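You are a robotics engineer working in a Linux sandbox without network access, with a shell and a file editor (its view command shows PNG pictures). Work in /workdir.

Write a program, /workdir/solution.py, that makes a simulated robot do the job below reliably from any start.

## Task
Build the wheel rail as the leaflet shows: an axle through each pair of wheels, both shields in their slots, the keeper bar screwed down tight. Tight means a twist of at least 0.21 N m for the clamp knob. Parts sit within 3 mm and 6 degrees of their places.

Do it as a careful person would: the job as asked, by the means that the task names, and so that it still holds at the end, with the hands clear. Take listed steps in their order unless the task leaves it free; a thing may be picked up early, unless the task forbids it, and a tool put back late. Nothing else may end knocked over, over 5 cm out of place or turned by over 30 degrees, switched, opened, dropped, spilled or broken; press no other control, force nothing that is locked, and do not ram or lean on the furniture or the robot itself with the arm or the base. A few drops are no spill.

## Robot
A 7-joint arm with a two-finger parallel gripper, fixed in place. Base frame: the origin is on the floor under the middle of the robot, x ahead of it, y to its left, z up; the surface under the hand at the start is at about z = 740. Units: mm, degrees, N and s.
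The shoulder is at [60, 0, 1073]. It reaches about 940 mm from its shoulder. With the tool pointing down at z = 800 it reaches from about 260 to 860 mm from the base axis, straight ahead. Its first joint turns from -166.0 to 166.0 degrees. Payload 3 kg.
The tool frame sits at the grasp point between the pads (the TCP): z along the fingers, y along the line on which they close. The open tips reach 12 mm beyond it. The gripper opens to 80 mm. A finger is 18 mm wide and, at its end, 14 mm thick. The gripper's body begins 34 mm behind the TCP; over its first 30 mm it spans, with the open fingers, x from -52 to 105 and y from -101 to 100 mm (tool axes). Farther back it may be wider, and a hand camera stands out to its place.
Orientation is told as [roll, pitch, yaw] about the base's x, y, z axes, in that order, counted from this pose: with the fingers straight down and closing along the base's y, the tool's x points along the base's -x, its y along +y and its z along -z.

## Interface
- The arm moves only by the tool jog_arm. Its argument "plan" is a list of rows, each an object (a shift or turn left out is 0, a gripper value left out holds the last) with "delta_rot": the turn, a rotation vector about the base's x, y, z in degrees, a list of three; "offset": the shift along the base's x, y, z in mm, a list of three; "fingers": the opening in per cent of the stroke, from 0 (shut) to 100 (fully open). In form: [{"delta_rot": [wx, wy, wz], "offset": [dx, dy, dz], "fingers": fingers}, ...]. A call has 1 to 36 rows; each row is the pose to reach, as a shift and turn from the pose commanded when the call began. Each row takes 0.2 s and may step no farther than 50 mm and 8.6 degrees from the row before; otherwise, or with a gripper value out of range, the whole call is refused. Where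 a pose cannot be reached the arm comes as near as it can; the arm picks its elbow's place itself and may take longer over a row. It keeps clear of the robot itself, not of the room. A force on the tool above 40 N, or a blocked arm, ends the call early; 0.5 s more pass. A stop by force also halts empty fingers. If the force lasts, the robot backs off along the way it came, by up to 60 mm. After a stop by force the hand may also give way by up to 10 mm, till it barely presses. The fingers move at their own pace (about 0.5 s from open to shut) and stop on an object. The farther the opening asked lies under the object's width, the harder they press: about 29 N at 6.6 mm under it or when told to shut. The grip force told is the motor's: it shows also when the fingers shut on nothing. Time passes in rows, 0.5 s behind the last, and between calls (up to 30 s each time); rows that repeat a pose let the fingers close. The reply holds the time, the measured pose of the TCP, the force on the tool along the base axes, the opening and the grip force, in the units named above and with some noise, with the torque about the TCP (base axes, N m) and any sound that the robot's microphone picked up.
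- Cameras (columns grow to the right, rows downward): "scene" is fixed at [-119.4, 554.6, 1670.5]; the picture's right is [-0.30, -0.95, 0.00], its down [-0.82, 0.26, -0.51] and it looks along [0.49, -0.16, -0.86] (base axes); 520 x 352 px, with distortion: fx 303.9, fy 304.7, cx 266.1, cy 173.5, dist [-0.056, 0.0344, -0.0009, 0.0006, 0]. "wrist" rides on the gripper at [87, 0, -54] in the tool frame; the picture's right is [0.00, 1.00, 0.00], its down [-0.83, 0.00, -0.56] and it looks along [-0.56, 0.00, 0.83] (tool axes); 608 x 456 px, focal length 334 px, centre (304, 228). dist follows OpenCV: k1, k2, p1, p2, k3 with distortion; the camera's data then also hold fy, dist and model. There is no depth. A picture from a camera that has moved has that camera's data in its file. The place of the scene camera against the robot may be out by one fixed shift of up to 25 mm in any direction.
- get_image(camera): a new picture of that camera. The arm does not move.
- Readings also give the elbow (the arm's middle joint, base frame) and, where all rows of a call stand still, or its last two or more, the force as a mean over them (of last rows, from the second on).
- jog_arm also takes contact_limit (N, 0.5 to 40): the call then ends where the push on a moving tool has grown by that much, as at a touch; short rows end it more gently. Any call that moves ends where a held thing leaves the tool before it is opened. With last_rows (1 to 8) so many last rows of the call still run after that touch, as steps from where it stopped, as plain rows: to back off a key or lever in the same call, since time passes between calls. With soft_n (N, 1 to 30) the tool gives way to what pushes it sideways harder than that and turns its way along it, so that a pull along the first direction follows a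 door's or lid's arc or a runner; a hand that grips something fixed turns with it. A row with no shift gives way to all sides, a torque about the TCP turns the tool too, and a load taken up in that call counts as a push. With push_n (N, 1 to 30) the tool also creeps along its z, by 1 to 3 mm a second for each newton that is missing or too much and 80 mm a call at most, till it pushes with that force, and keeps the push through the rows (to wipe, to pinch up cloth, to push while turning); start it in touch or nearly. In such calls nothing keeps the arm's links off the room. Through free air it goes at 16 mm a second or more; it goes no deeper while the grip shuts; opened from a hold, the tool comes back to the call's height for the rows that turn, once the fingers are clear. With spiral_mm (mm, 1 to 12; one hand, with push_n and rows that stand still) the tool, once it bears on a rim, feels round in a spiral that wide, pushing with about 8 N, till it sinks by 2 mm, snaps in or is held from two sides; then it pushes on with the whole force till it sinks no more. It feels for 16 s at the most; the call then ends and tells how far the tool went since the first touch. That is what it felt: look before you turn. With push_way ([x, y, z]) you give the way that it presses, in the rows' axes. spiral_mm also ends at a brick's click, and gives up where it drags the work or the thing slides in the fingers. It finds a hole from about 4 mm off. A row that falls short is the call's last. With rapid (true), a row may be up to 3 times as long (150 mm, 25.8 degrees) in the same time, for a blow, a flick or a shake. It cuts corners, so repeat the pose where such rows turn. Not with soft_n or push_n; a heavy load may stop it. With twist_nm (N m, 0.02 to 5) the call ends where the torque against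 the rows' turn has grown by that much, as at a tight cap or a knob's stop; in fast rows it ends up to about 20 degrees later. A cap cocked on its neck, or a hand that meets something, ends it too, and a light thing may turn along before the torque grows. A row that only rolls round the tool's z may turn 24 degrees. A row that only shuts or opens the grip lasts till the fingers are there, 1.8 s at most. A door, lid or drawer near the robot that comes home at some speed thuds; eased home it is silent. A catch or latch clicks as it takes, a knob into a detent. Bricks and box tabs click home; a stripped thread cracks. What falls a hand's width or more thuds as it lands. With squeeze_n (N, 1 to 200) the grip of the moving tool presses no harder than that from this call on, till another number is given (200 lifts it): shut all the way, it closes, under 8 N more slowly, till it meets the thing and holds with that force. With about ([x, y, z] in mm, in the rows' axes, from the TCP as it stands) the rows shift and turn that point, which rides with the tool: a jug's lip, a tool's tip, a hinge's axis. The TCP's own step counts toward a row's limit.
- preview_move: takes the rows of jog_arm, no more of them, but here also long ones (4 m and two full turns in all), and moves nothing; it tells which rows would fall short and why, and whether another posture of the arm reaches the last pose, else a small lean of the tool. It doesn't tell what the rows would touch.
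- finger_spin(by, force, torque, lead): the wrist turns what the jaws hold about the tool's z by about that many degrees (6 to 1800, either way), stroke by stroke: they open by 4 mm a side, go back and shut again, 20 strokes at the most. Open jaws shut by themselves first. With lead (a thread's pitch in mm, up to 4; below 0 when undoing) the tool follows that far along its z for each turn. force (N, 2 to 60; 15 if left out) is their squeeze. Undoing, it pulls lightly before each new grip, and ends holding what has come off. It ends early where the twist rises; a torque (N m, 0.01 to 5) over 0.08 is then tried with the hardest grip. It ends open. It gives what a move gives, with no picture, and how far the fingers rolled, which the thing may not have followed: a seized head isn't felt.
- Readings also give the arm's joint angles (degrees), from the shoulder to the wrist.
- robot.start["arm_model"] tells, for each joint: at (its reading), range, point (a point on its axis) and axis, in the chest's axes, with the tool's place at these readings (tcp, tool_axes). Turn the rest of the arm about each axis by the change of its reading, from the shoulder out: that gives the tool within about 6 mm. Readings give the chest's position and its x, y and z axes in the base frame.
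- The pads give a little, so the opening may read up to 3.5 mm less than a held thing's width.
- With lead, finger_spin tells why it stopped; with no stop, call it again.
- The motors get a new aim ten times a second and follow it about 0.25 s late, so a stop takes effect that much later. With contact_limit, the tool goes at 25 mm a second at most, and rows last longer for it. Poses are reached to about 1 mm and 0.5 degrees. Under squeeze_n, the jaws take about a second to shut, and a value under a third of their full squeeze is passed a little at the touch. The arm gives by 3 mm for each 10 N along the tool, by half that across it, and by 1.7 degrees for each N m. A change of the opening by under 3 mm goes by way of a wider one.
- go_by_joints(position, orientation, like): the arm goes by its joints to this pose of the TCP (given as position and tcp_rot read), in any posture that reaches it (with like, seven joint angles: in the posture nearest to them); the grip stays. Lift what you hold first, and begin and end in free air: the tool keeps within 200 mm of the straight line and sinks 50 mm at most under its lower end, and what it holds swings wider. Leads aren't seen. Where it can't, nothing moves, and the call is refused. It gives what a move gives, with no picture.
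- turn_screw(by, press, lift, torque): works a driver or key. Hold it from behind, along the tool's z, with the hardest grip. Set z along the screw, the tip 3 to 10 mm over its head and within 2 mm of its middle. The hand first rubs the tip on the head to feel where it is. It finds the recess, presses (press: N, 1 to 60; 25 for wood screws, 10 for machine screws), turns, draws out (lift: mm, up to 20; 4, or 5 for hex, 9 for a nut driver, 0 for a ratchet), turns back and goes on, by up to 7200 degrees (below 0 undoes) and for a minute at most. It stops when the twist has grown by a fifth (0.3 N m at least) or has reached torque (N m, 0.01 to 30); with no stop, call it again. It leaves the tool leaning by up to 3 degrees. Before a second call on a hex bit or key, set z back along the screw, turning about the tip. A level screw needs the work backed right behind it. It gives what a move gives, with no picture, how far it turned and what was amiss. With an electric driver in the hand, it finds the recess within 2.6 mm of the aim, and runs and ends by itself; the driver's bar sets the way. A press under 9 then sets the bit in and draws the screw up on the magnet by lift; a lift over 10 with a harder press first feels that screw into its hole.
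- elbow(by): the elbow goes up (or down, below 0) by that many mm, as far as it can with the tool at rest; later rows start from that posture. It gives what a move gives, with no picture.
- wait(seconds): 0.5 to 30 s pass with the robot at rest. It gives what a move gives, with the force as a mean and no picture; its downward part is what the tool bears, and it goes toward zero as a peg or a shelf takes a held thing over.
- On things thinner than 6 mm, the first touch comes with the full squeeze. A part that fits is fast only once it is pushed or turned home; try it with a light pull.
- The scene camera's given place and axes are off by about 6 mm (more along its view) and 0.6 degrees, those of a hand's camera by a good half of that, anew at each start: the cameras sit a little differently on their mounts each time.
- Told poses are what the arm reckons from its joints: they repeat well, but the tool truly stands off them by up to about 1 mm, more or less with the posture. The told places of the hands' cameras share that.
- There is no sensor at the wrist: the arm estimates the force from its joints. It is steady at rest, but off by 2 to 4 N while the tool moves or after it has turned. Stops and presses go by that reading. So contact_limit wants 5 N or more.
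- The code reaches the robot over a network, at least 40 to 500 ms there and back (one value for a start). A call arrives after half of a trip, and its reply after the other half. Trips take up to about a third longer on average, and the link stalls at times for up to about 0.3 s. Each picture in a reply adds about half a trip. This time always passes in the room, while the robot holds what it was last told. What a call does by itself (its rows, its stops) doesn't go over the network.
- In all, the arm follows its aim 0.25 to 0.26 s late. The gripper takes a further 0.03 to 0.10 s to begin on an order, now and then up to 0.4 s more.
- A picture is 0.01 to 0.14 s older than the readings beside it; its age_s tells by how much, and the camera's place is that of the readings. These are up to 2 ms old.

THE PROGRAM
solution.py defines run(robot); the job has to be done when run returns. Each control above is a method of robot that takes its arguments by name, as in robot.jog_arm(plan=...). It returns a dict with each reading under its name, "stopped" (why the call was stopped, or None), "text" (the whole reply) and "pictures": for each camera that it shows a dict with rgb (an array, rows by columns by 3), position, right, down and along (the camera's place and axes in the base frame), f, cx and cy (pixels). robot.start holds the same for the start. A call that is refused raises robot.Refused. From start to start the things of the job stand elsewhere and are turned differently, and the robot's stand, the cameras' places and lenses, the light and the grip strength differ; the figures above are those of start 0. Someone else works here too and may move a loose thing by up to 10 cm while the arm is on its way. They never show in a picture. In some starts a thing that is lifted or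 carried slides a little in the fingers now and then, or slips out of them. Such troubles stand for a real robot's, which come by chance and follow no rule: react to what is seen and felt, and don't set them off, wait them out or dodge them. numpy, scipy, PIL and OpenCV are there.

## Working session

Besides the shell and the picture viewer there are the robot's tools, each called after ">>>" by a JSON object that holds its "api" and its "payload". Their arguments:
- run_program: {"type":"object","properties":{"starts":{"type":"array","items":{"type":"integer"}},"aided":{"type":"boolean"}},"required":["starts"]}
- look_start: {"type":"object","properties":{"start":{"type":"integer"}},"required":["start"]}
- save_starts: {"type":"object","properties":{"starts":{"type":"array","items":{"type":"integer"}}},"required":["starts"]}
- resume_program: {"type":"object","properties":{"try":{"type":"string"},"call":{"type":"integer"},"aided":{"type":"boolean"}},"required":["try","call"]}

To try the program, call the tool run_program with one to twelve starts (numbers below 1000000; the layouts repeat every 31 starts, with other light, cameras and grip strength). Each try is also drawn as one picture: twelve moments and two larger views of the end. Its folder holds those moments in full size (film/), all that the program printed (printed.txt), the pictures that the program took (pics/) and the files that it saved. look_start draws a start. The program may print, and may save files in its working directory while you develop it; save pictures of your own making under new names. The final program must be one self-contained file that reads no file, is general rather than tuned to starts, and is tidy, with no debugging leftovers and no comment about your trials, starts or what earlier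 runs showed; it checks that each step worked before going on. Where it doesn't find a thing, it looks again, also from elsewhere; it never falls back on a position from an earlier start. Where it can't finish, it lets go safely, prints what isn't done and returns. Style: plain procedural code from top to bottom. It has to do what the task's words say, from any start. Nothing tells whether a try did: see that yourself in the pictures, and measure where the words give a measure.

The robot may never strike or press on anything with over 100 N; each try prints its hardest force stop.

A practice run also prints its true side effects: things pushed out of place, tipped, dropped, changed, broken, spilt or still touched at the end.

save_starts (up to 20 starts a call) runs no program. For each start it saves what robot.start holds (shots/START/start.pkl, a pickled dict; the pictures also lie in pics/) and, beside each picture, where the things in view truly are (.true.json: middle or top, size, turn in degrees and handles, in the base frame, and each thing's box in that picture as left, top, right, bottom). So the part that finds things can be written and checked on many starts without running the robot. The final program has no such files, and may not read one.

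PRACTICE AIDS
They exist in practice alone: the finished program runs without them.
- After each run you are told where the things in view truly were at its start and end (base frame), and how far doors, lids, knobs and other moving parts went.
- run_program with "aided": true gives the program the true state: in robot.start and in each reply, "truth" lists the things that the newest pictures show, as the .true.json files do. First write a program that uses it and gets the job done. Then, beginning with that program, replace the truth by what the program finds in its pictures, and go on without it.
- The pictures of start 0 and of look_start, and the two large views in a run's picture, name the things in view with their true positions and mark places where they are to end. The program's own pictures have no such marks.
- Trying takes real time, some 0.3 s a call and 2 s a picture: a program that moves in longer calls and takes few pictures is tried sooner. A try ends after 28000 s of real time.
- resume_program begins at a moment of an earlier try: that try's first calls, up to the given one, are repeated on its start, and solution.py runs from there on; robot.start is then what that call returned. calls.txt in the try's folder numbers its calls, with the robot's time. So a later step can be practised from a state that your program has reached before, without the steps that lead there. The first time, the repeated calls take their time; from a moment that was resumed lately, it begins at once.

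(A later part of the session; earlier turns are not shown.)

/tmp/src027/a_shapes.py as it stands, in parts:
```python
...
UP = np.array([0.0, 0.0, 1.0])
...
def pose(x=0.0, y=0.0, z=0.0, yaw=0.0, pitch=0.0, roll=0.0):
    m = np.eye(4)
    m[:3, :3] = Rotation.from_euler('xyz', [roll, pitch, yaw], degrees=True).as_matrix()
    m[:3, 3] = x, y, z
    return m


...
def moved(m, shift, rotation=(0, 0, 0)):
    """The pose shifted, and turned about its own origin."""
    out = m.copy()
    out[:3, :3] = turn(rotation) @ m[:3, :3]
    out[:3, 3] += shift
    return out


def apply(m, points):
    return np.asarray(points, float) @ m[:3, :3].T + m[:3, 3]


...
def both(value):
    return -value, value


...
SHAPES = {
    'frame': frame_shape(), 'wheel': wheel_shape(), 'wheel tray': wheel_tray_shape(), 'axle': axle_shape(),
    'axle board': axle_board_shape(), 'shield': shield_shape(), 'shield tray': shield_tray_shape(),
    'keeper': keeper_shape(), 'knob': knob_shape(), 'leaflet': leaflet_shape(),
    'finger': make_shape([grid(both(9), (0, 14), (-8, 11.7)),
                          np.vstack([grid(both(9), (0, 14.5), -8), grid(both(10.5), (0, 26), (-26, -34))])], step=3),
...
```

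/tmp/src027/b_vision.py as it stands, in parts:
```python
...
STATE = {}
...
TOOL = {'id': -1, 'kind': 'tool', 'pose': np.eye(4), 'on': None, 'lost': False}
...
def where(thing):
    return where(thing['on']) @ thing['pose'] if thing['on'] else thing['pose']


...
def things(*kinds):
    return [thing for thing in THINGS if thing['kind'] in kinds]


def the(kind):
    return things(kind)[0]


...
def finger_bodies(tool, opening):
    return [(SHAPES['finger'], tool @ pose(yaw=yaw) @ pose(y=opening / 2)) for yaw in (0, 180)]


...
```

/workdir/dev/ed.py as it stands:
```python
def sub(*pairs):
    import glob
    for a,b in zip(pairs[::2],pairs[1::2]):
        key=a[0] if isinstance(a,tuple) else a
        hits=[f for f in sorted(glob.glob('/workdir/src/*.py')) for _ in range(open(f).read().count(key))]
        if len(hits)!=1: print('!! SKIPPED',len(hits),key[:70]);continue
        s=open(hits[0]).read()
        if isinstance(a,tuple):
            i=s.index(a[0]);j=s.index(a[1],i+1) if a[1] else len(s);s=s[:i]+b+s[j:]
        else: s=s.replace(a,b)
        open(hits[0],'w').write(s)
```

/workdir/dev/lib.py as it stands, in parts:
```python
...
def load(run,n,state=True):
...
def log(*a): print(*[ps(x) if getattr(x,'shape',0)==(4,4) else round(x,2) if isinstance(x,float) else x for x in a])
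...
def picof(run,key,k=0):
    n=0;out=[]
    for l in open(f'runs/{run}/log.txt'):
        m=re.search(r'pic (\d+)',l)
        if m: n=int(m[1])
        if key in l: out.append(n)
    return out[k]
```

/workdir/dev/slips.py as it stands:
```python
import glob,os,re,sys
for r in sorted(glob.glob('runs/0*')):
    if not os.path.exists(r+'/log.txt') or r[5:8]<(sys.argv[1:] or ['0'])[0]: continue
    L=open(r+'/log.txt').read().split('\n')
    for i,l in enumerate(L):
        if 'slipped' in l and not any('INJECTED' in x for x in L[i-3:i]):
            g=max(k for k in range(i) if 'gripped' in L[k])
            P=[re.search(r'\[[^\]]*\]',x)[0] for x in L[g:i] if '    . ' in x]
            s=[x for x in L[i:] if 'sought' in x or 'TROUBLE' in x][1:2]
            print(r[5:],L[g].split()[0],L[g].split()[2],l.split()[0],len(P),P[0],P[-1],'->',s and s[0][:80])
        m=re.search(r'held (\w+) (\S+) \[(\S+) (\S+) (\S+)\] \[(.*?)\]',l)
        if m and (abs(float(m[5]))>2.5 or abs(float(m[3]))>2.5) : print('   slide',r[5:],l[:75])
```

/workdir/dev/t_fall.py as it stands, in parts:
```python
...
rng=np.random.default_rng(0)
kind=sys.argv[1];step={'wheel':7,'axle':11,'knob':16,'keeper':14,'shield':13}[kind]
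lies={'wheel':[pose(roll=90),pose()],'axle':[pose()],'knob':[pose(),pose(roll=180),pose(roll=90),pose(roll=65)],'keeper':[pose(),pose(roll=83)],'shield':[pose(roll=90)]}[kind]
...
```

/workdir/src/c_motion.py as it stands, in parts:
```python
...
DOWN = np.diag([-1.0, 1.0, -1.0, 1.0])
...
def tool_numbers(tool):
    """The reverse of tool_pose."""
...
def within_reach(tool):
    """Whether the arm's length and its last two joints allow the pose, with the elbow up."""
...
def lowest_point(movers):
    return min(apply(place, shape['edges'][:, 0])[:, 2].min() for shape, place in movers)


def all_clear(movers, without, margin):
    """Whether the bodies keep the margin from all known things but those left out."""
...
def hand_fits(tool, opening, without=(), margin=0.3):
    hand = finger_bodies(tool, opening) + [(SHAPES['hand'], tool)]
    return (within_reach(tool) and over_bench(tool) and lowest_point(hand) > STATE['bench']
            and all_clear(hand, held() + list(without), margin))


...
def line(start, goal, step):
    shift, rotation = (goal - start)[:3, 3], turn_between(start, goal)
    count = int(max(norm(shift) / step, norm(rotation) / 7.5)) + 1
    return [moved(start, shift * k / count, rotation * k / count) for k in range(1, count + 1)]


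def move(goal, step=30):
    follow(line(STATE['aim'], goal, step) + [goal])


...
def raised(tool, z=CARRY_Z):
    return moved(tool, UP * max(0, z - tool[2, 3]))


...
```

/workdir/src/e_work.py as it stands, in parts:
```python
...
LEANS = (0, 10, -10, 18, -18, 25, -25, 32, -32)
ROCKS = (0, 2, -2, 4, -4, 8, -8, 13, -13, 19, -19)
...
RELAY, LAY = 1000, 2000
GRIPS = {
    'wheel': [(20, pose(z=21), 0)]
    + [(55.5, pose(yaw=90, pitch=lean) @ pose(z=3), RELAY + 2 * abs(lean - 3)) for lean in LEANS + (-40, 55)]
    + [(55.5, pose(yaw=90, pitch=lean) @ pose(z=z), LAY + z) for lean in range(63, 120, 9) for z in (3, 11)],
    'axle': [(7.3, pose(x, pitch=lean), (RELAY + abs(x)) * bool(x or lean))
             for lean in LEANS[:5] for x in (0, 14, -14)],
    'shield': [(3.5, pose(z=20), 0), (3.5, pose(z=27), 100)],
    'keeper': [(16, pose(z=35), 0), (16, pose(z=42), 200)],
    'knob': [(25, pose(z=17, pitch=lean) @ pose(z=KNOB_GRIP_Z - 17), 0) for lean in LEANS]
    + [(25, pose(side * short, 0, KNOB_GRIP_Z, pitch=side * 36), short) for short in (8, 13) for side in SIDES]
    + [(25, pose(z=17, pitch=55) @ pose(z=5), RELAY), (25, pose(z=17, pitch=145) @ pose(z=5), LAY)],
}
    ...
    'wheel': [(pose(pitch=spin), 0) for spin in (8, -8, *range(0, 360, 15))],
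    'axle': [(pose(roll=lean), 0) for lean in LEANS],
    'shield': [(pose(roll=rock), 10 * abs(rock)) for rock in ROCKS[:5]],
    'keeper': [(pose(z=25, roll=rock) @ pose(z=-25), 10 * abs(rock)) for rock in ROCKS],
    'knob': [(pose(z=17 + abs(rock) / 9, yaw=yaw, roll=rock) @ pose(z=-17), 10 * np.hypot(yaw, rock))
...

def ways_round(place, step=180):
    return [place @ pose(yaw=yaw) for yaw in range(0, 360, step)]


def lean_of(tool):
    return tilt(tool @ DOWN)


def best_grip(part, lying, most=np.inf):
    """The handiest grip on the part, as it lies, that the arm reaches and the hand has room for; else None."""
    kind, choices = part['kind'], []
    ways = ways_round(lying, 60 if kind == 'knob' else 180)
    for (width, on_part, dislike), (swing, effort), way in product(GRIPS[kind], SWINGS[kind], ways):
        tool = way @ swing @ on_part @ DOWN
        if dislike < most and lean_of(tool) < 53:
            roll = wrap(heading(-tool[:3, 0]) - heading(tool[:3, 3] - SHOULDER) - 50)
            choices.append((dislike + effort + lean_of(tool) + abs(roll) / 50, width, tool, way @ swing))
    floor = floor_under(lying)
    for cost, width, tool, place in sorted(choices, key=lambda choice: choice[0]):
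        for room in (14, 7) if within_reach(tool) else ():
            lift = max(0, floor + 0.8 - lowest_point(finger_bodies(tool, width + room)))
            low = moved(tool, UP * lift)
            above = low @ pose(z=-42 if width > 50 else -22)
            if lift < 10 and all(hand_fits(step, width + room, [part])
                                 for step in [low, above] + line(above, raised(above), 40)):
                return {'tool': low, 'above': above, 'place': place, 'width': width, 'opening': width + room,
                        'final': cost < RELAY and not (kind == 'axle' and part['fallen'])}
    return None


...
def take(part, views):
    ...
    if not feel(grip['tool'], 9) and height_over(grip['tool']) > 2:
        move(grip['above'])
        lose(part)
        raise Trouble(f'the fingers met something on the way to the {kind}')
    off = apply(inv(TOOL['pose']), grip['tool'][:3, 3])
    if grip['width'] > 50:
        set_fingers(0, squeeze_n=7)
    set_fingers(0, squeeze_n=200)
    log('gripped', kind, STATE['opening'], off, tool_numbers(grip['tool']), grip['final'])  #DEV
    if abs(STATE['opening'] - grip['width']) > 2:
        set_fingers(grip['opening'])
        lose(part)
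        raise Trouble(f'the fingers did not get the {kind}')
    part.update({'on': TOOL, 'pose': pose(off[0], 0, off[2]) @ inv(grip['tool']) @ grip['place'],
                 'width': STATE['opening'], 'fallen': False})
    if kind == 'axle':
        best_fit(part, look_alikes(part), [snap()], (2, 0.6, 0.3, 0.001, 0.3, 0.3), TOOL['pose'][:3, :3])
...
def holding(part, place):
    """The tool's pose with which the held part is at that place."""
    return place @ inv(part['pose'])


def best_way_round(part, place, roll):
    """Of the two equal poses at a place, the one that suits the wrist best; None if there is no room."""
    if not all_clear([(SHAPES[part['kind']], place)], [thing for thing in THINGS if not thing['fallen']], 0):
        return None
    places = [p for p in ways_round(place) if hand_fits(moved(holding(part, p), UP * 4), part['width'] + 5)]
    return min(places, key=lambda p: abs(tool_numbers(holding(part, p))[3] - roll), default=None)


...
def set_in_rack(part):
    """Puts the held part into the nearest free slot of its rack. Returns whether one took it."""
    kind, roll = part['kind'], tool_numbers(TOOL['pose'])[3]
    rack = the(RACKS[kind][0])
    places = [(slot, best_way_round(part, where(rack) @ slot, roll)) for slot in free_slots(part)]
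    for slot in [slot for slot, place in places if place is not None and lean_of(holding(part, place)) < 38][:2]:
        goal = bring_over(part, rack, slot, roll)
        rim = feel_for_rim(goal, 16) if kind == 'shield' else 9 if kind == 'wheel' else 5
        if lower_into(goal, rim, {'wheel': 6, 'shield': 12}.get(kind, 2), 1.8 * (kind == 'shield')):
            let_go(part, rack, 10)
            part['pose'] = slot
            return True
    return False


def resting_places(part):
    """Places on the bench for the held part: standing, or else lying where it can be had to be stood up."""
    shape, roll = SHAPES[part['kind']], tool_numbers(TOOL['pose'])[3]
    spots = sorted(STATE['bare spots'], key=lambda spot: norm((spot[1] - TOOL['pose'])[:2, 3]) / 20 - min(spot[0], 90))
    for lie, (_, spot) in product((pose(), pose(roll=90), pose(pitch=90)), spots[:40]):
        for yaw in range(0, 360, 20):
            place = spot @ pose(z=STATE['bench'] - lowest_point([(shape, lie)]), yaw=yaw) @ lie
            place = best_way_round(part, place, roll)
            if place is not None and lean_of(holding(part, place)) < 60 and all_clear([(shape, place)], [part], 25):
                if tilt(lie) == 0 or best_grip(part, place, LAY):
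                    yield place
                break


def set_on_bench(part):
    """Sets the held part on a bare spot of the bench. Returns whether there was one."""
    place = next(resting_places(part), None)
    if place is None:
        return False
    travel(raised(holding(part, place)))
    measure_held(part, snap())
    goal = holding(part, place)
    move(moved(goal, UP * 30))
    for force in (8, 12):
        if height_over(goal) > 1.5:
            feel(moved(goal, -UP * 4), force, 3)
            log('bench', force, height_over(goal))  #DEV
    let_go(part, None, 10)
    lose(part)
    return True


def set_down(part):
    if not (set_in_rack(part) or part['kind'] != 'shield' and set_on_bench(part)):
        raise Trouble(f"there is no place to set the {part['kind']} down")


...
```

```bash
cd /workdir && python dev/t_fall.py axle 6 v | cut -c1-120; python dev/t_fall.py knob 4 v | cut -c1-120 | tail -40; python dev/t_fall.py keeper 3; python dev/slips.py | tail -50 | cut -c1-170
```

```text
026_start33 0 r527 [  37. -105.    4.    0.    0.   41.] 0.1s ['shield tray']
026_start33 0 r633 [164. -38.  16.   0.   0.  94.] 0.1s ['frame']
026_start33 0 r723 [100.  81.   4.  -0.   0.  -4.] 0.1s []
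026_start33 0 r510 [  47. -126.    4.   -0.    0.   -8.] 0.1s ['shield tray']
026_start33 0 r579 [ 26. -49.  16.  -0.   0.  -5.] 0.1s ['frame']
026_start35 0 r627 [ 90. -83.   4.   0.  -0. 170.] 0.1s []
026_start35 0 r601 [  78. -106.    4.    0.   -0. -174.] 0.1s []
026_start35 0 r615 [ 96. -97.   4.  -0.   0. -10.] 0.1s []
026_start35 0 r595 [  81. -114.    4.    0.   -0. -149.] 0.1s ['knob']
026_start35 0 r714 [160. -16.  16.  -0.   0.   2.] 0.1s ['frame', 'wheel']
026_start40 0 r706 [40. 75.  4. -0.  0.  3.] 0.1s ['frame']
026_start40 0 r688 [31. 57. 16. -0.  0. 16.] 0.1s ['frame']
026_start40 0 r752 [116. 113.   4.  -0.   0. -23.] 0.1s []
026_start40 0 r724 [ 90.  88.   4.   0.  -0. 174.] 0.1s []
026_start42 0 r569 [  76. -101.    4.    0.   -0.  177.] 0.1s []
026_start42 0 r562 [  38. -101.    4.   -0.    0.  -23.] 0.1s []
026_start42 0 r619 [160. -73.   4.  -0.   0.  10.] 0.1s ['frame']
026_start42 0 r548 [  -3. -111.    4.    0.   -0.  162.] 0.1s []
026_start42 0 r555 [  57. -112.    4.    0.   -0. -176.] 0.1s []
026_start43 0 r616 [ 103.  -82.    4.    0.   -0. -157.] 0.1s ['frame']
026_start43 0 r616 [125. -84.   4.   0.  -0. 177.] 0.1s []
026_start43 0 r787 [48. 89.  4. -0.  0.  9.] 0.1s []
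026_start43 0 r602 [  57.  -96.    4.    0.   -0. -166.] 0.1s ['keeper']
026_start43 0 r576 [  -0. -125.    4.    0.    0.  137.] 0.1s ['keeper']
026_start43 0 r550 [  25. -149.    4.    0.   -0. -139.] 0.2s ['shield tray', 'keeper']
026_start44 0 r489 [ -37. -185.    9.    0.   -0. -172.] 0.1s ['keeper', 'shield']
026_start44 0 r597 [ 153. -106.    4.    0.   -0. -160.] 0.1s []
026_start44 0 r555 [  65. -128.    4.   -0.    0.   -7.] 0.1s []
026_start44 0 r602 [ 152. -101.    4.   -0.    0.   20.] 0.1s []
026_start44 0 r554 [  76. -132.    4.    0.   -0. -177.] 0.1s []
026_start44 0 r550 [  75. -136.    4.   -0.    0.    7.] 0.1s ['shield tray']
026_start45 0 r783 [ 60. 164.   4.   0.  -0.  24.] 0.1s []
026_start45 0 r732 [-15. 112.   4.   0.  -0. -18.] 0.1s []
026_start45 0 r518 [ -30. -104.    9.   -0.    0. -143.] 0.1s ['keeper']
026_start48 0 r731 [323. 108.  12.  -0.  -0. -32.] 0.1s ['axle board']
026_start49 0 r546 [  99. -149.    4.   -0.    0.  -24.] 0.1s ['shield tray', 'keeper']
026_start49 0 r574 [  1. -97.   4.   0.  -0. 141.] 0.1s ['frame']
026_start49 0 r585 [  83. -103.    4.    0.   -0.  156.] 0.1s []
026_start49 0 r563 [ -37. -104.    4.   -0.    0.  -43.] 0.1s ['frame']
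026_start49 0 r591 [ 16. -82.   4.   0.  -0. 165.] 0.1s ['frame']
026_start53 0 r529 [  31.  -53.   16.    0.   -0. -176.] 0.1s ['frame']
026_start53 0 r499 [ 56. -95.   4.   0.   0.  39.] 0.1s ['frame']
026_start53 0 r458 [ -20. -112.    4.    0.    0.   31.] 0.1s []
026_start53 0 r486 [  34. -100.    4.   -0.    0.  -42.] 0.1s ['frame']
026_start55 0 r569 [ 14. -95.   4.  -0.   0.  14.] 0.1s []
026_start55 0 r494 [ 100. -144.    4.   -0.    0.   17.] 0.1s ['knob']
026_start55 0 r711 [78. 75.  4. -0.  0.  0.] 0.1s ['frame']
026_start55 0 r539 [122. -92.   4.  -0.   0.  11.] 0.1s ['knob']
026_start83 0 r520 [  35. -118.    4.   -0.    0.   -3.] 0.1s ['keeper']
026_start83 0 r515 [   7. -131.    4.    0.    0.   82.] 0.1s ['shield tray', 'keeper']
026_start83 0 r538 [  -4. -111.    4.    0.   -0.  170.] 0.1s ['keeper']
026_start83 0 r485 [  95. -141.    4.    0.   -0.  165.] 0.1s ['keeper']
026_start83 0 r585 [  13.  -56.   16.    0.   -0. -172.] 0.1s ['frame']
027_start31 0 r692 [ 21.  58.  16.   0.  -0. 158.] 0.1s ['frame']
027_start31 0 r738 [ 15. 105.   4.   0.   0.  19.] 0.1s []
027_start31 0 r727 [  95.   87.    4.   -0.   -0. -154.] 0.1s ['frame']
027_start31 0 r693 [ 49.  58.  16.   0.  -0. 168.] 0.1s ['frame']
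027_start31 0 r692 [ 30.  58.  16.   0.  -0. 167.] 0.1s ['frame']
027_start32 0 r524 [ 22. -94.   4.  -0.   0. 166.] 0.1s []
027_start32 0 r503 [  19. -115.    4.    0.   -0.  -26.] 0.1s []
027_start32 0 r564 [  8. -55.  16.   0.  -0.  13.] 0.1s ['frame']
027_start32 0 r470 [  80. -149.    4.   -0.    0.  170.] 0.1s ['shield tray']
027_start32 0 r541 [ 31. -77.   4.   0.  -0.  -4.] 0.1s ['frame']
027_start34 0 r432 [  17. -141.    4.   -0.    0.  -26.] 0.2s []
027_start34 0 r455 [  50. -124.    4.    0.   -0.  179.] 0.1s []
027_start36 0 r551 [ 115. -127.    4.   -0.    0.   -8.] 0.1s ['knob']
027_start36 0 r560 [  41. -113.    4.    0.   -0.  178.] 0.1s []
027_start36 0 r761 [116.  84.   4.   0.  -0. 156.] 0.1s ['frame']
027_start36 0 r496 [  65. -177.    9.   -0.   -0. -149.] 0.1s ['keeper']
027_start36 0 r565 [  46. -108.    4.   -0.   -0. -146.] 0.1s []
027_start37 0 r524 [  77. -103.    4.   -0.    0.  -10.] 0.1s []
027_start37 0 r542 [  16.  -83.    4.    0.   -0. -171.] 0.1s []
027_start37 0 r457 [  29. -168.    9.    0.   -0. -170.] 0.1s ['keeper']
027_start37 0 r730 [ 18. 105.   4.  -0.   0. -14.] 0.1s []
027_start37 0 r685 [ 89.  58.  16.   0.  -0. 167.] 0.1s ['frame']
027_start40 0 r754 [-15. 123.   4.   0.  -0. 145.] 0.1s []
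027_start40 0 r638 [153.  -9.  16.  -0.  -0. -78.] 0.1s ['frame']
027_start40 0 r705 [-12.  74.   4.   0.  -0. 175.] 0.1s ['frame']
027_start40 0 r763 [ 12. 132.   4.  -0.   0. -21.] 0.1s []
027_start40 0 r550 [ 43. -82.   4.  -0.   0. -12.] 0.1s ['frame']
027_start40 0 r688 [43. 57. 16. -0.  0. -8.] 0.1s ['frame']
027_start49 0 r575 [  73. -111.    4.    0.   -0.  176.] 0.1s []
027_start49 0 r562 [ 105. -135.    4.   -0.    0.  -34.] 0.1s []
027_start49 0 r568 [ -16. -101.    4.   -0.   -0. -156.] 0.1s []
027_start49 0 r585 [ 57. -97.   4.   0.  -0. 152.] 0.1s []
027_start49 0 r579 [  51. -101.    4.    0.   -0.  137.] 0.1s ['frame']
027_start49 0 r573 [ -6. -97.   4.   0.  -0. 153.] 0.1s []
027_start51 0 r579 [   3.  -71.    4.    0.   -0. -178.] 0.1s ['frame']
027_start51 0 r530 [  39. -116.    4.   -0.    0.  -34.] 0.1s ['shield tray']
027_start51 0 r726 [ 65.  82.   4.   0.  -0. 174.] 0.1s []
027_start51 0 r563 [  -9.  -90.    4.    0.   -0. -161.] 0.1s []
027_start51 0 r490 [ 100. -152.    9.    0.   -0. -169.] 0.1s ['keeper']
027_start51 0 r473 [  26. -175.    9.   -0.    0.   -3.] 0.1s ['keeper']
027_start52 0 r530 [  44. -105.    4.   -0.    0.  -28.] 0.1s ['keeper']
027_start52 0 r552 [ 18. -89.   4.  -0.   0. -25.] 0.1s ['frame', 'keeper']
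027_start52 0 r705 [  42.   74.    4.   -0.   -0. -178.] 0.1s ['frame']
027_start52 0 r488 [  93. -138.    4.   -0.   -0. -145.] 0.1s ['keeper']
027_start52 0 r504 [  31. -135.    4.   -0.    0.  -31.] 0.1s ['keeper']
[((0, 'none'), 98), ((0, 'relay'), 28)]
026_start45 1 r845 [ 430.  124.   23. -180.   -0.   12.] 0.1s ['axle board']
026_start45 2 r659 [162.  26.  25.  90.   0. 163.] 0.0s ['frame']
026_start45 3 r891 [ 513.  128.    8.   65.    0. -157.] 0.0s []
026_start45 3 r801 [527.   8.   8.  65.   0. 176.] 0.0s []
026_start48 1 r691 [161.  79.  23. 180.   0.  19.] 0.1s ['frame']
026_start53 2 r630 [269. -73.  21.  90.  -0. 109.] 0.0s ['axle board']
026_start53 3 r538 [ 160. -106.    7.   65.   -0. -157.] 0.5s []
026_start53 3 r679 [161.  56.  19.  65.  -0. 155.] 0.1s ['frame']
026_start55 1 r582 [212. -38.  23. 180.   0. -55.] 0.1s ['frame']
026_start55 1 r554 [ 100.  -82.   23. -180.   -0. -161.] 0.1s ['frame']
026_start55 2 r634 [256.  14.  13.  90.   0.  -6.] 0.1s []
026_start55 2 r541 [135. -87.  13.  90.   0.  -2.] 0.0s []
026_start83 2 r628 [249.   1.  13.  90.   0.  19.] 0.1s []
026_start83 2 r586 [ 272.  -45.   13.   90.   -0. -107.] 0.1s ['axle board']
027_start31 2 r684 [233.   8.  13.  90.   0. -11.] 0.1s []
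027_start31 3 r921 [490. 144.   7.  65.   0. -52.] 0.0s []
027_start32 1 r617 [248. -34.  23. 180.  -0.  86.] 0.1s []
027_start32 2 r623 [255. -30.  13.  90.   0. -99.] 0.1s []
027_start34 1 r644 [181.  30.  35. 180.   0. -23.] 0.1s ['frame', 'keeper']
027_start34 2 r666 [237.  28.  13.  90.  -0. 144.] 0.0s []
027_start34 3 r823 [572. -47.   7.  65.   0.  65.] 0.0s []
027_start36 1 r899 [ 454.  125.   23. -180.    0.   51.] 0.0s []
027_start36 2 r828 [427.  59.  13.  90.   0.  69.] 0.0s []
027_start36 2 r766 [ 377.   16.   13.   90.   -0. -176.] 0.0s []
027_start36 3 r895 [ 406.  144.    7.   65.   -0. -167.] 0.0s []
027_start36 3 r768 [ 295.   51.    7.   65.   -0. -149.] 0.0s []
027_start37 1 r625 [ 211.  -24.   23. -180.   -0.  162.] 0.1s ['frame', 'keeper']
027_start37 2 r858 [298. 193.  13.  90.   0.  68.] 0.0s []
027_start37 2 r864 [407. 157.  13.  90.   0.  93.] 0.0s []
027_start37 3 r859 [ 309.  191.    7.   65.   -0. -123.] 0.0s []
027_start49 1 r738 [180.  25.  35. 180.   0. -82.] 0.1s ['frame', 'keeper']
027_start49 1 r724 [ 151.   20.   35. -180.    0.   32.] 0.1s ['frame', 'keeper']
027_start49 2 r764 [ 193.   48.   25.   90.   -0. -170.] 0.0s []
027_start49 2 r756 [189.  40.  25.  90.  -0. 177.] 0.0s []
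027_start49 3 r808 [ 242.   75.    7.   65.   -0. -123.] 0.1s []
027_start49 3 r786 [ 263.   41.    7.   65.   -0. -138.] 0.1s []
027_start52 2 r715 [327.  76.  13.  90.   0.  18.] 0.1s []
027_start52 2 r686 [386.  30.  13.  90.  -0. 140.] 0.0s []
027_start52 3 r778 [552.  56.   7.  65.   0.  82.] 0.1s []
[((0, 'final'), 68), ((1, 'none'), 17), ((1, 'relay'), 51), ((2, 'final'), 15), ((2, 'none'), 32), ((2, 'relay'), 21), (
[((0, 'final'), 59), ((0, 'none'), 1), ((1, 'none'), 60)]
   slide 024_start12 308 held knob 0.32 [4.18 0.10 3.80] [0.01 -0.01 0.00] [0.28 0.32 0.27 0.16 
   slide 024_start14 284 held knob 0.40 [-3.17 -0.00 1.78] [-0.00 0.05 0.00] [0.32 0.40 0.33 0.2
024_start18 903 knob 910 2 [357.4 401.1 787.4] [356.6 401.2 882.4] -> 1017 TROUBLE the knob is nowhere to be seen [-18.1 423.2 1100.0 171.9 -19.8 -78.
   slide 025_start52 48 held wheel 0.41 [-4.00 0.61 4.19] [0.05 0.00 0.07] [0.41 0.34 0.31 0.31 
   slide 025_start52 67 held wheel 0.45 [-4.39 0.42 5.75] [0.03 0.00 0.03] [0.45 0.45 0.43 0.43 
   slide 025_start52 87 held wheel 0.46 [-3.34 0.67 3.45] [0.06 0.00 0.06] [0.46 0.36 0.39 0.39 
   slide 025_start52 108 held wheel 0.42 [-5.97 0.17 7.40] [0.02 0.00 -0.00] [0.38 0.34 0.42 0.2
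   slide 025_start52 128 held wheel 0.48 [-3.80 0.64 4.55] [0.06 -0.00 0.07] [0.48 0.34 0.40 0.4
   slide 025_start52 150 held wheel 0.47 [-3.75 0.52 4.32] [0.07 -0.00 0.03] [0.47 0.43 0.33 0.3
   slide 025_start52 172 held wheel 0.45 [-6.13 0.25 6.74] [0.04 -0.00 0.01] [0.42 0.43 0.45 0.4
   slide 025_start52 194 held wheel 0.45 [-3.37 0.51 4.19] [0.02 0.00 0.06] [0.45 0.38 0.34 0.39
   slide 025_start52 216 held axle 0.54 [-0.01 0.51 6.84] [-0.00 -0.56 0.05] [0.44 0.25 0.54 0.4
   slide 025_start52 238 held axle 0.46 [0.00 0.39 9.49] [-0.00 -0.39 0.05] [0.45 0.22 0.45 0.46
   slide 025_start52 260 held axle 0.47 [-0.02 0.43 9.15] [0.00 0.72 0.04] [0.45 0.25 0.39 0.47 
   slide 025_start52 282 held axle 0.48 [0.01 0.56 6.78] [0.00 0.33 0.07] [0.43 0.32 0.48 0.44 0
   slide 025_start52 304 held axle 0.44 [-0.01 0.69 6.64] [-0.00 -0.51 0.12] [0.43 0.22 0.44 0.4
   slide 025_start52 361 held axle 0.51 [-0.00 0.60 6.38] [-0.00 -0.60 0.09] [0.45 0.30 0.51 0.3
   slide 025_start52 365 held axle 0.62 [-0.08 0.05 5.43] [-0.00 0.37 -0.00] [0.60 0.57 0.62 0.6
   slide 025_start52 382 held axle 0.51 [0.02 0.52 6.53] [-0.00 -0.50 0.06] [0.49 0.30 0.51 0.41
   slide 025_start52 403 held axle 0.48 [0.01 0.60 6.67] [-0.00 -0.36 0.09] [0.41 0.34 0.48 0.45
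   slide 025_start52 407 held axle 0.64 [-0.02 0.05 5.28] [0.00 -0.24 0.03] [0.62 0.56 0.64 0.49
   slide 025_start52 424 held axle 0.51 [-0.01 0.58 6.61] [-0.00 -1.13 0.07] [0.48 0.32 0.51 0.4
   slide 025_start52 479 held axle 0.51 [-0.02 0.36 12.9] [-0.00 -0.96 0.02] [0.46 0.21 0.46 0.4
   slide 025_start52 499 held axle 0.48 [0.04 0.58 12.3] [-0.00 -0.33 0.07] [0.44 0.32 0.44 0.47
   slide 025_start52 520 held axle 0.53 [0.01 0.58 6.88] [-0.00 -0.93 0.08] [0.33 0.29 0.53 0.38
   slide 025_start52 540 held axle 0.54 [0.00 0.64 6.70] [-0.00 -0.56 0.08] [0.37 0.29 0.54 0.34
   slide 025_start52 561 held axle 0.50 [-0.01 0.59 6.57] [0.00 -0.65 0.06] [0.45 0.23 0.50 0.49
   slide 025_start52 582 held axle 0.53 [-0.01 0.56 6.75] [0.00 0.05 0.07] [0.42 0.39 0.53 0.38 
   slide 025_start52 602 held axle 0.46 [-0.01 0.40 9.58] [0.00 0.19 0.02] [0.39 0.30 0.44 0.46 
   slide 025_start52 605 held axle 0.46 [0.00 0.35 3.07] [-0.00 -0.59 0.09] [0.40 0.46 0.42 0.33
   slide 025_start52 622 held axle 0.50 [0.00 0.61 6.50] [0.00 -0.95 0.09] [0.39 0.29 0.50 0.35 
   slide 025_start52 642 held axle 0.52 [-0.00 0.68 6.39] [0.00 -0.50 0.07] [0.39 0.35 0.52 0.31
   slide 025_start52 662 held axle 0.49 [-0.02 0.63 6.66] [-0.00 -1.21 0.09] [0.39 0.29 0.49 0.4
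   slide 025_start52 683 held axle 0.46 [0.00 0.61 6.98] [-0.00 -1.15 0.04] [0.42 0.22 0.46 0.28
   slide 025_start52 703 held axle 0.43 [0.01 0.42 6.57] [0.00 -0.35 0.02] [0.41 0.33 0.43 0.42 
026_start33 62 wheel 66 2 [120.9 552.8 819.5] [275.6 532.8 882.3] -> 83 sought wheel False [118.8 555.1 778.8 0.00 -0.00 -44.8]
026_start33 153 wheel 154 1 [270.4 579.1 819.4] [270.4 579.1 819.4] -> 164 sought wheel False [270.6 578.8 778.8 -0.00 -0.00 -44.9]
026_start43 81 wheel 82 1 [233.4 619.3 819.8] [233.4 619.3 819.8] -> 92 sought wheel False [233.9 619.4 778.9 0.00 0.00 -20.7]
   slide 026_start43 169 held wheel 0.89 [1.09 -0.02 2.82] [-0.01 -0.00 -0.00] [0.89 0.84 0.85 0
   slide 026_start45 67 held wheel 0.92 [0.75 -0.02 3.88] [-0.05 0.00 0.03] [0.92 0.89 0.89 0.89
   slide 026_start45 190 held wheel 0.91 [0.52 0.00 4.18] [-0.04 -0.00 0.03] [0.91 0.89 0.88 0.8
   slide 026_start48 725 held knob 0.39 [-0.00 0.02 9.31] [-0.00 0.00 0.03] [0.10 0.07 0.28 0.39
026_start53 186 wheel 191 2 [240.1 761.9 820.0] [423.5 601.1 881.6] -> 209 sought wheel True [330.4 719.5 770.7 89.2 -0.00 -121.9]
026_start53 258 wheel 263 2 [68.7 735.9 809.0] [268.9 658.2 882.2] -> 282 sought wheel True [110.8 697.6 750.3 -88.7 0.00 -92.7]
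026_start83 47 wheel 53 2 [65.0 648.4 820.6] [396.0 605.4 881.5] -> 71 sought wheel True [199.4 631.1 750.6 -88.7 0.00 84.5]
027_start36 213 axle 217 3 [0.92 0.49 0.38 0.52 0.33] [632.6 242.4 882.2] -> 225 sought axle False [649.4 201.3 766.5 0.00 0.00 46.1]
027_start36 442 keeper 446 2 [411.5 345.7 801.0] [496.4 418.0 881.9] -> 468 sought keeper False [411.5 345.6 745.4 -0.00 0.00 -46.5]
027_start40 63 wheel 68 2 [521.8 327.1 819.6] [600.6 233.2 881.4] -> 88 sought wheel False [521.5 326.7 779.0 -0.00 -0.00 -84.2]
027_start58 168 wheel 175 2 [228.0 761.7 819.5] [511.6 410.1 882.5] -> 195 sought wheel True [507.2 536.6 748.1 -88.2 0.00 -154.7]
   slide 027_start58 215 held wheel 0.74 [4.06 -0.42 12.9] [0.03 0.00 -0.09]
```

```bash
cd /workdir && python dev/slips.py | grep -v "^   slide" | cut -c1-150 | head -40; for k in wheel axle shield keeper knob; do echo $k $(cat runs/01[3-9]*/log.txt runs/02*/log.txt | grep -c "gripped $k"); done
```

```text
013_start9 42 wheel 43 1 [531.8 238.3 820.7] [531.8 238.3 820.7] -> []
014_start9 354 shield 355 1 [480.6 -32.2 809.7] [480.6 -32.2 809.7] -> 418 TROUBLE the shield is not where it should be [744.5 -17.9 936.0 -179.9 -26.
016_start7 180 wheel 182 1 [75.2 766.5 819.0] [75.2 766.5 819.0] -> []
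019_start1 64 wheel 68 2 [15.7 562.6 820.5] [207.3 573.3 881.8] -> 70 TROUBLE the wheel is not where it should be [10.9 563.2 882.9 180.0 -0.20 -32
019_start6 123 wheel 126 2 [214.7 671.9 820.7] [317.6 624.9 882.0] -> 287 TROUBLE the axle has slipped out of the fingers [672.7 185.0 883.3 -179.9 0.
019_start6 284 axle 287 2 [697.2 140.0 786.2] [672.7 185.0 883.3] -> 289 TROUBLE a move fell short (out of reach) [698.3 133.4 881.2 179.9 -0.20 -129
023_start11 366 axle 403 24 [682.4 159.7 786.6] [492.1 399.3 880.3] -> 410 sought axle True [447.2 420.5 752.8 0.00 8.93 -132.1]
023_start22 407 axle 412 2 [670.1 176.5 786.5] [467.2 299.6 882.5] -> 424 sought axle True [467.6 284.1 751.0 -0.00 9.51 -138.0]
023_start22 575 axle 582 2 [671.7 178.7 786.0] [467.8 299.7 882.0] -> 658 TROUBLE a place to look at is out of reach [143.4 783.6 948.6 179.9 -0.30 -9
023_start24 235 axle 241 2 [531.0 257.1 786.4] [501.1 331.2 882.5] -> 260 sought axle False [531.2 257.7 766.0 -0.00 0.00 60.2]
024_start18 903 knob 910 2 [357.4 401.1 787.4] [356.6 401.2 882.4] -> 1017 TROUBLE the knob is nowhere to be seen [-18.1 423.2 1100.0 171.9 -19.8 -78.
026_start33 62 wheel 66 2 [120.9 552.8 819.5] [275.6 532.8 882.3] -> 83 sought wheel False [118.8 555.1 778.8 0.00 -0.00 -44.8]
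026_start33 153 wheel 154 1 [270.4 579.1 819.4] [270.4 579.1 819.4] -> 164 sought wheel False [270.6 578.8 778.8 -0.00 -0.00 -44.9]
026_start43 81 wheel 82 1 [233.4 619.3 819.8] [233.4 619.3 819.8] -> 92 sought wheel False [233.9 619.4 778.9 0.00 0.00 -20.7]
026_start53 186 wheel 191 2 [240.1 761.9 820.0] [423.5 601.1 881.6] -> 209 sought wheel True [330.4 719.5 770.7 89.2 -0.00 -121.9]
026_start53 258 wheel 263 2 [68.7 735.9 809.0] [268.9 658.2 882.2] -> 282 sought wheel True [110.8 697.6 750.3 -88.7 0.00 -92.7]
026_start83 47 wheel 53 2 [65.0 648.4 820.6] [396.0 605.4 881.5] -> 71 sought wheel True [199.4 631.1 750.6 -88.7 0.00 84.5]
027_start36 213 axle 217 3 [0.92 0.49 0.38 0.52 0.33] [632.6 242.4 882.2] -> 225 sought axle False [649.4 201.3 766.5 0.00 0.00 46.1]
027_start36 442 keeper 446 2 [411.5 345.7 801.0] [496.4 418.0 881.9] -> 468 sought keeper False [411.5 345.6 745.4 -0.00 0.00 -46.5]
027_start40 63 wheel 68 2 [521.8 327.1 819.6] [600.6 233.2 881.4] -> 88 sought wheel False [521.5 326.7 779.0 -0.00 -0.00 -84.2]
027_start58 168 wheel 175 2 [228.0 761.7 819.5] [511.6 410.1 882.5] -> 195 sought wheel True [507.2 536.6 748.1 -88.2 0.00 -154.7]
wheel 609
axle 274
shield 120
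keeper 59
knob 137
```

```bash
cd /workdir && cat dev/drops.py | head -20; for r in runs/023_* runs/024_*; do echo $r; grep "INJ\|sought\|cannot get\|nowhere\|FAILED" $r/log.txt | awk '{ if ($2=="INJECTED") printf "\n  I%s:", $3; else if ($2=="sought") printf " %s(%s z%s r%s p%s)", $3, substr($4,1,1), $7, $8, $9; else if ($2=="TROUBLE") printf " !%s", $5; else printf " FAILED"}' | cut -c1-170; echo; done
```

```text
def drops(kinds=None, pat='020_*'):
    out=[]
    for run in sorted(glob.glob('/workdir/runs/'+pat)):
        for l in open(run+'/log.txt'):
            w=l.split()
            if len(w)>1 and w[1]=='DROP' and (not kinds or w[2] in kinds): out.append((os.path.basename(run),w[2],int(w[3]),int(w[4]),int(w[5]),eval(l[l.index('['):])))
    return out
runs/023_start11

  I3: axle(F z766.8 r0.00 p0.00)
  I5: axle(T z745.4 r0.00 p0.07)
  I2: axle(F z766.8 r0.00 p0.00) axle(T z752.8 r0.00 p8.93) axle(T z752.4 r0.00 p9.64) axle(T z752.6 r-0.00 p9.55) axle(T z752.0 r0.00 p9.34) axle(T z753.1 r-0.00 p-10.5)

runs/023_start22

  I3: axle(F z766.4 r-0.00 p0.00)
  I2: axle(F z766.4 r-0.00 p0.00)
  I2: axle(F z766.4 r-0.00 p0.00) axle(T z764.7 r0.00 p28.9) axle(T z751.0 r-0.00 p9.51) axle(T z763.6 r0.00 p28.3) axle(T z763.7 r0.00 p27.9) FAILED axle(T z764.4 r0.00 
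  I6: axle(T z784.4 r0.00 p0.62) !cannot FAILED

runs/023_start24

  I2: axle(F z766.0 r-0.00 p0.00)
  I3: axle(F z766.0 r-0.00 p0.00) axle(F z766.0 r-0.00 p0.00)
  I3: axle(F z766.0 r-0.00 p0.00) !is !is FAILED axle(T z765.5 r0.00 p29.0)
  I4: axle(T z766.8 r-0.00 p-0.54) axle(T z744.0 r0.00 p1.82) !cannot !is FAILED

runs/024_start11

  I3: shield(T z768.9 r-20.6 p0.29) !cannot shield(T z768.0 r20.5 p0.02) !cannot FAILED !cannot FAILED
  I4: knob(T z749.1 r-0.74 p0.31) knob(T z741.1 r-2.24 p0.73)
  I2: knob(T z740.6 r-2.13 p1.32)

runs/024_start12

  I6: shield(T z745.6 r79.2 p-0.15) !cannot shield(T z744.4 r82.6 p-0.20) !cannot FAILED
  I3: keeper(T z756.8 r-102.6 p0.66) !cannot FAILED
  I2: knob(T z739.0 r-2.07 p-0.87)
  I1: knob(T z765.7 r162.8 p9.34) knob(T z751.8 r-90.1 p67.0) knob(T z745.3 r-0.03 p-0.68)

runs/024_start14

  I8: shield(T z747.2 r-86.8 p-0.23) !cannot shield(T z743.6 r89.7 p-0.26) !cannot FAILED
  I1: keeper(F z745.6 r0.00 p-0.00)
  I3: knob(T z749.2 r-0.07 p-0.31)
  I1: knob(T z740.8 r-1.89 p-0.79)

runs/024_start17

  I2: !is !is FAILED
  I6: keeper(T z785.7 r-60.9 p0.70) !cannot FAILED
  I9: knob(T z746.0 r-1.16 p0.22) FAILED
  I1: knob(F z745.6 r-0.00 p-0.00) FAILED

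runs/024_start18

  I6: !is !is FAILED
  I6: keeper(T z797.1 r90.9 p-0.05) !cannot FAILED
  I9: knob(T z766.0 r178.4 p10.1) knob(T z752.8 r90.3 p-5.68) knob(T z753.0 r91.5 p-5.57) knob(T z740.2 r-0.02 p-1.44) FAILED
  I0: knob(F z744.5 r0.00 p0.00) !is FAILED

runs/024_start2

  I4: shield(T z754.8 r60.7 p-0.02) !cannot shield(T z741.3 r-88.2 p-0.09) !cannot FAILED
  I0: keeper(F z745.1 r0.00 p-0.00)
  I0: knob(T z740.1 r-0.28 p-1.63)
  I4: knob(T z739.8 r-1.69 p-0.44)
```

```bash
cd /workdir && cat > /tmp/e.py <<'E'
exec(open('dev/ed.py').read())
sub("""    'shield': [(3.5, pose(z=20), 0), (3.5, pose(z=27), 100)],
    'keeper': [(16, pose(z=35), 0), (16, pose(z=42), 200)],
""","""    'shield': [(3.5, pose(z=20), 0), (3.5, pose(z=27), 100)]
    + [(46, pose(x, roll=90) @ pose(z=z), LAY + z + abs(x)) for x in (0, 25, -25) for z in (3, 9)],
    'keeper': [(16, pose(z=35), 0), (16, pose(z=42), 200), (21, pose(z=30, roll=39) @ pose(z=5), RELAY)]
    + [(16, pose(x, 0, 30, roll=90) @ pose(z=z), LAY + z + abs(x)) for x in (0, 25, -25) for z in (3, 11)],
""",
"""    'axle': [(pose(roll=lean), 0) for lean in LEANS],
    'shield': [(pose(roll=rock), 10 * abs(rock)) for rock in ROCKS[:5]],
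""","""    'axle': [(pose(yaw=skew, roll=lean), (RELAY + abs(skew)) * bool(skew))
             for skew in (0, 25, -25, 45, -45, 62, -62) for lean in LEANS],
    'shield': [(pose(roll=rock), 10 * abs(rock)) for rock in ROCKS[:5]]
    + [(pose(roll=flip) @ pose(z=23 - 7.4 / np.cos(np.radians(rock)), roll=rock) @ pose(z=-15.6), RELAY + 2 * rock)
       for rock in (0, 12, 24, 36, 45, 52, 58, 64) for flip in (0, 180)],
""",
"""        for room in (14, 7) if within_reach(tool) else ():
            lift = max(0, floor + 0.8 - lowest_point(finger_bodies(tool, width + room)))
            low = moved(tool, UP * lift)
            above = low @ pose(z=-42 if width > 50 else -22)
            if lift < 10 and all(hand_fits(step, width + room, [part])
                                 for step in [low, above] + line(above, raised(above), 40)):
                return {'tool': low, 'above': above, 'place': place, 'width': width, 'opening': width + room,
""","""        x, y, z = apply(inv(tool) @ lying, SHAPES[kind]['edges'][:, 0]).T
        span = np.max(2 * abs(y) - 3, where=(abs(x) < 9) & (z < 12), initial=width)
        for opening in (span + 14, span + 7) if within_reach(tool) else ():
            lift = max(0, floor + 0.8 - lowest_point(finger_bodies(tool, opening)))
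            low = moved(tool, UP * lift)
            above = low @ pose(z=-42 if width > 50 else -22)
            if lift < 10 and all(hand_fits(step, opening, [part])
                                 for step in [low, above] + line(above, raised(above), 40)):
                return {'tool': low, 'above': above, 'place': place, 'width': width, 'opening': opening,
""",
"""    log('gripped', kind, STATE['opening'], off""","""    if grip['opening'] > grip['width'] + 16:
        log('    . jammed', STATE['opening'])  #DEV
        move(moved(STATE['aim'], UP * 32), 3)
    log('gripped', kind, STATE['opening'], off""",
"lean_of(holding(part, place)) < 38]","lean_of(holding(part, place)) < 42]",
("def resting_places(part):","def set_on_bench"),
'''def resting_places(part):
    """Free places for the held part: on the bench, standing or else lying; for a long part, lying
    across the rails of the axle board, where the hand has room to take it from aside."""
    kind, board = part['kind'], the('axle board')
    shape = SHAPES[kind]
    if kind in PERCHES:
        places = [where(board) @ pose(x, yaw=yaw) @ PERCHES[kind] for x in (0, 44, -44) for yaw in both(90)]
        return (place for place in places if all_clear([(shape, place)], [part, board], 5))
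    spots = sorted(STATE['bare spots'], key=lambda spot: norm((spot[1] - TOOL['pose'])[:2, 3]) / 20 - min(spot[0], 90))
    lies = [moved(lie, UP * (STATE['bench'] - lowest_point([(shape, lie)])))
            for lie in (pose(), pose(roll=90), pose(pitch=90))]
    places = (way @ lie for lie, (_, spot) in product(lies, spots[:40]) for way in ways_round(spot, 20))
    return (place for place in places if min(lean_of(holding(part, way)) for way in ways_round(place)) < 60
            and all_clear([(shape, place)], [part], 25))


''',
'''def set_on_bench(part):
    """Sets the held part on a bare spot of the bench. Returns whether there was one."""
    place = next(resting_places(part), None)
    if place is None:
        return False
''','''def set_aside(part):
    """Sets the held part where it can be had with a better grip. Returns whether there was such a place."""
    for place in resting_places(part):
        place = best_way_round(part, place, tool_numbers(TOOL['pose'])[3])
        if place is not None and best_grip(part, place, LAY):
            break
    else:
        return False
''',
"part['kind'] != 'shield' and set_on_bench(part)","set_aside(part)",
"""

def ways_round(""","""PERCHES = {'shield': pose(z=28.9, roll=90), 'keeper': pose(z=30.1, roll=90) @ pose(z=-30)}


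def ways_round(""")
E
python /tmp/e.py; sed -i "s/'shield':13/'shield':12/" dev/t_fall.py; for k in axle keeper shield; do python dev/t_fall.py $k 4; done
cat > /tmp/t.py <<'E'
exec(open('dev/lib.py').read())
for run in sorted(glob.glob('runs/02[67]_*')):
  run=os.path.basename(run);out=[]
  for kind,step in (('shield',12),('keeper',14)):
    try: n=picof(run,f'DONE {step} ')
    except IndexError: continue
    load(run,n);p=[t for t in things(kind) if not t['placed']][0]
    w,on,_=GRIPS[kind][-6];p.update(on=TOOL,pose=inv(on@DOWN),width=w);t0=time.time()
    for i,place in enumerate(resting_places(p)):
        place=best_way_round(p,place,60)
        g=place is not None and best_grip(p,place,LAY)
        if g: out+=[kind,i,tool_numbers(g['tool']).round(),round(g['opening']),round(time.time()-t0,1)];break
    else: out+=[kind,'NONE']
  print(run,*out)
E
python /tmp/t.py
```

```text
[((0, 'none'), 13), ((0, 'relay'), 71)]
[((0, 'final'), 80), ((1, 'none'), 7), ((1, 'relay'), 73)]
[((0, 'none'), 58), ((0, 'relay'), 26)]
026_start33 shield 0 [760.  16. 776.  16. -37. -10.] 32 0.0 keeper 0 [763.  16. 777.  17. -36. -11.] 35 0.0
026_start35 shield 0 [695.  17. 777.  28. -33. -18.] 32 0.0 keeper 0 [700.  16. 778.  29. -33. -18.] 35 0.0
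026_start40 shield 0 [747. -27. 777.  25. -34. -16.] 32 0.0 keeper 0 [752. -28. 777.  26. -34. -17.] 35 0.0
026_start42 shield 0 [631.  17. 777.  18. -30. -10.] 37 0.0 keeper 0 [621.  20. 778.  15. -37. -10.] 35 0.0
026_start43 shield 0 [712.  18. 776.  28. -33. -18.] 32 0.0 keeper 0 [717.  17. 777.  29. -33. -18.] 35 0.0
026_start44 shield NONE keeper NONE
026_start45 shield 0 [737.  14. 777.  28. -28. -15.] 37 0.0 keeper NONE
026_start48 shield 0 [770.  15. 777. 176.  38.  -3.] 32 0.0 keeper 0 [771.  16. 776.  -5. -32.   3.] 35 0.0
026_start49 shield 0 [653.  25. 776.  21. -36. -13.] 32 0.0
026_start53 shield 0 [671.  14. 776.  51. -24. -30.] 32 0.0 keeper 0 [679.  13. 777.  52. -24. -30.] 35 0.0
026_start55 shield 0 [566.  24. 776.  36. -26. -19.] 37 0.0 keeper NONE
026_start83 shield 0 [605.  15. 776.  25. -29. -14.] 37 0.0 keeper 0 [591.  19. 778.  22. -35. -14.] 35 0.0
027_start31 shield 0 [611.  20. 777.  27. -34. -17.] 32 0.0 keeper 0 [616.  19. 777.  28. -34. -18.] 35 0.0
027_start32 shield 0 [718.  20. 777.  21. -36. -13.] 32 0.0 keeper 0 [722.  20. 777.  22. -35. -14.] 35 0.0
027_start34 shield 0 [561.  21. 776.  24. -35. -15.] 32 0.0 keeper 0 [565.  20. 777.  25. -34. -16.] 35 0.0
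027_start36 shield 0 [649.  15. 777.  31. -32. -20.] 32 0.0 keeper 0 [655.  14. 778.  32. -32. -20.] 35 0.0
027_start37 shield 0 [632.  15. 777.  35. -31. -22.] 32 0.0 keeper 0 [638.  14. 778.  36. -31. -22.] 35 0.0
027_start40 shield 0 [747. -28. 777.  25. -34. -16.] 32 0.0 keeper 0 [752. -28. 777.  26. -34. -17.] 35 0.0
027_start49 shield 0 [653.  25. 776.  21. -36. -13.] 32 0.0 keeper 0 [657.  24. 777.  22. -35. -14.] 35 0.0
027_start51 shield 0 [740.  23. 777.  16. -37. -11.] 32 0.0 keeper 0 [743.  22. 778.  17. -36. -11.] 35 0.0
027_start52 shield 0 [606.  15. 776.  25. -29. -14.] 37 0.0 keeper 0 [591.  18. 777.  22. -35. -14.] 35 0.0
027_start58
```

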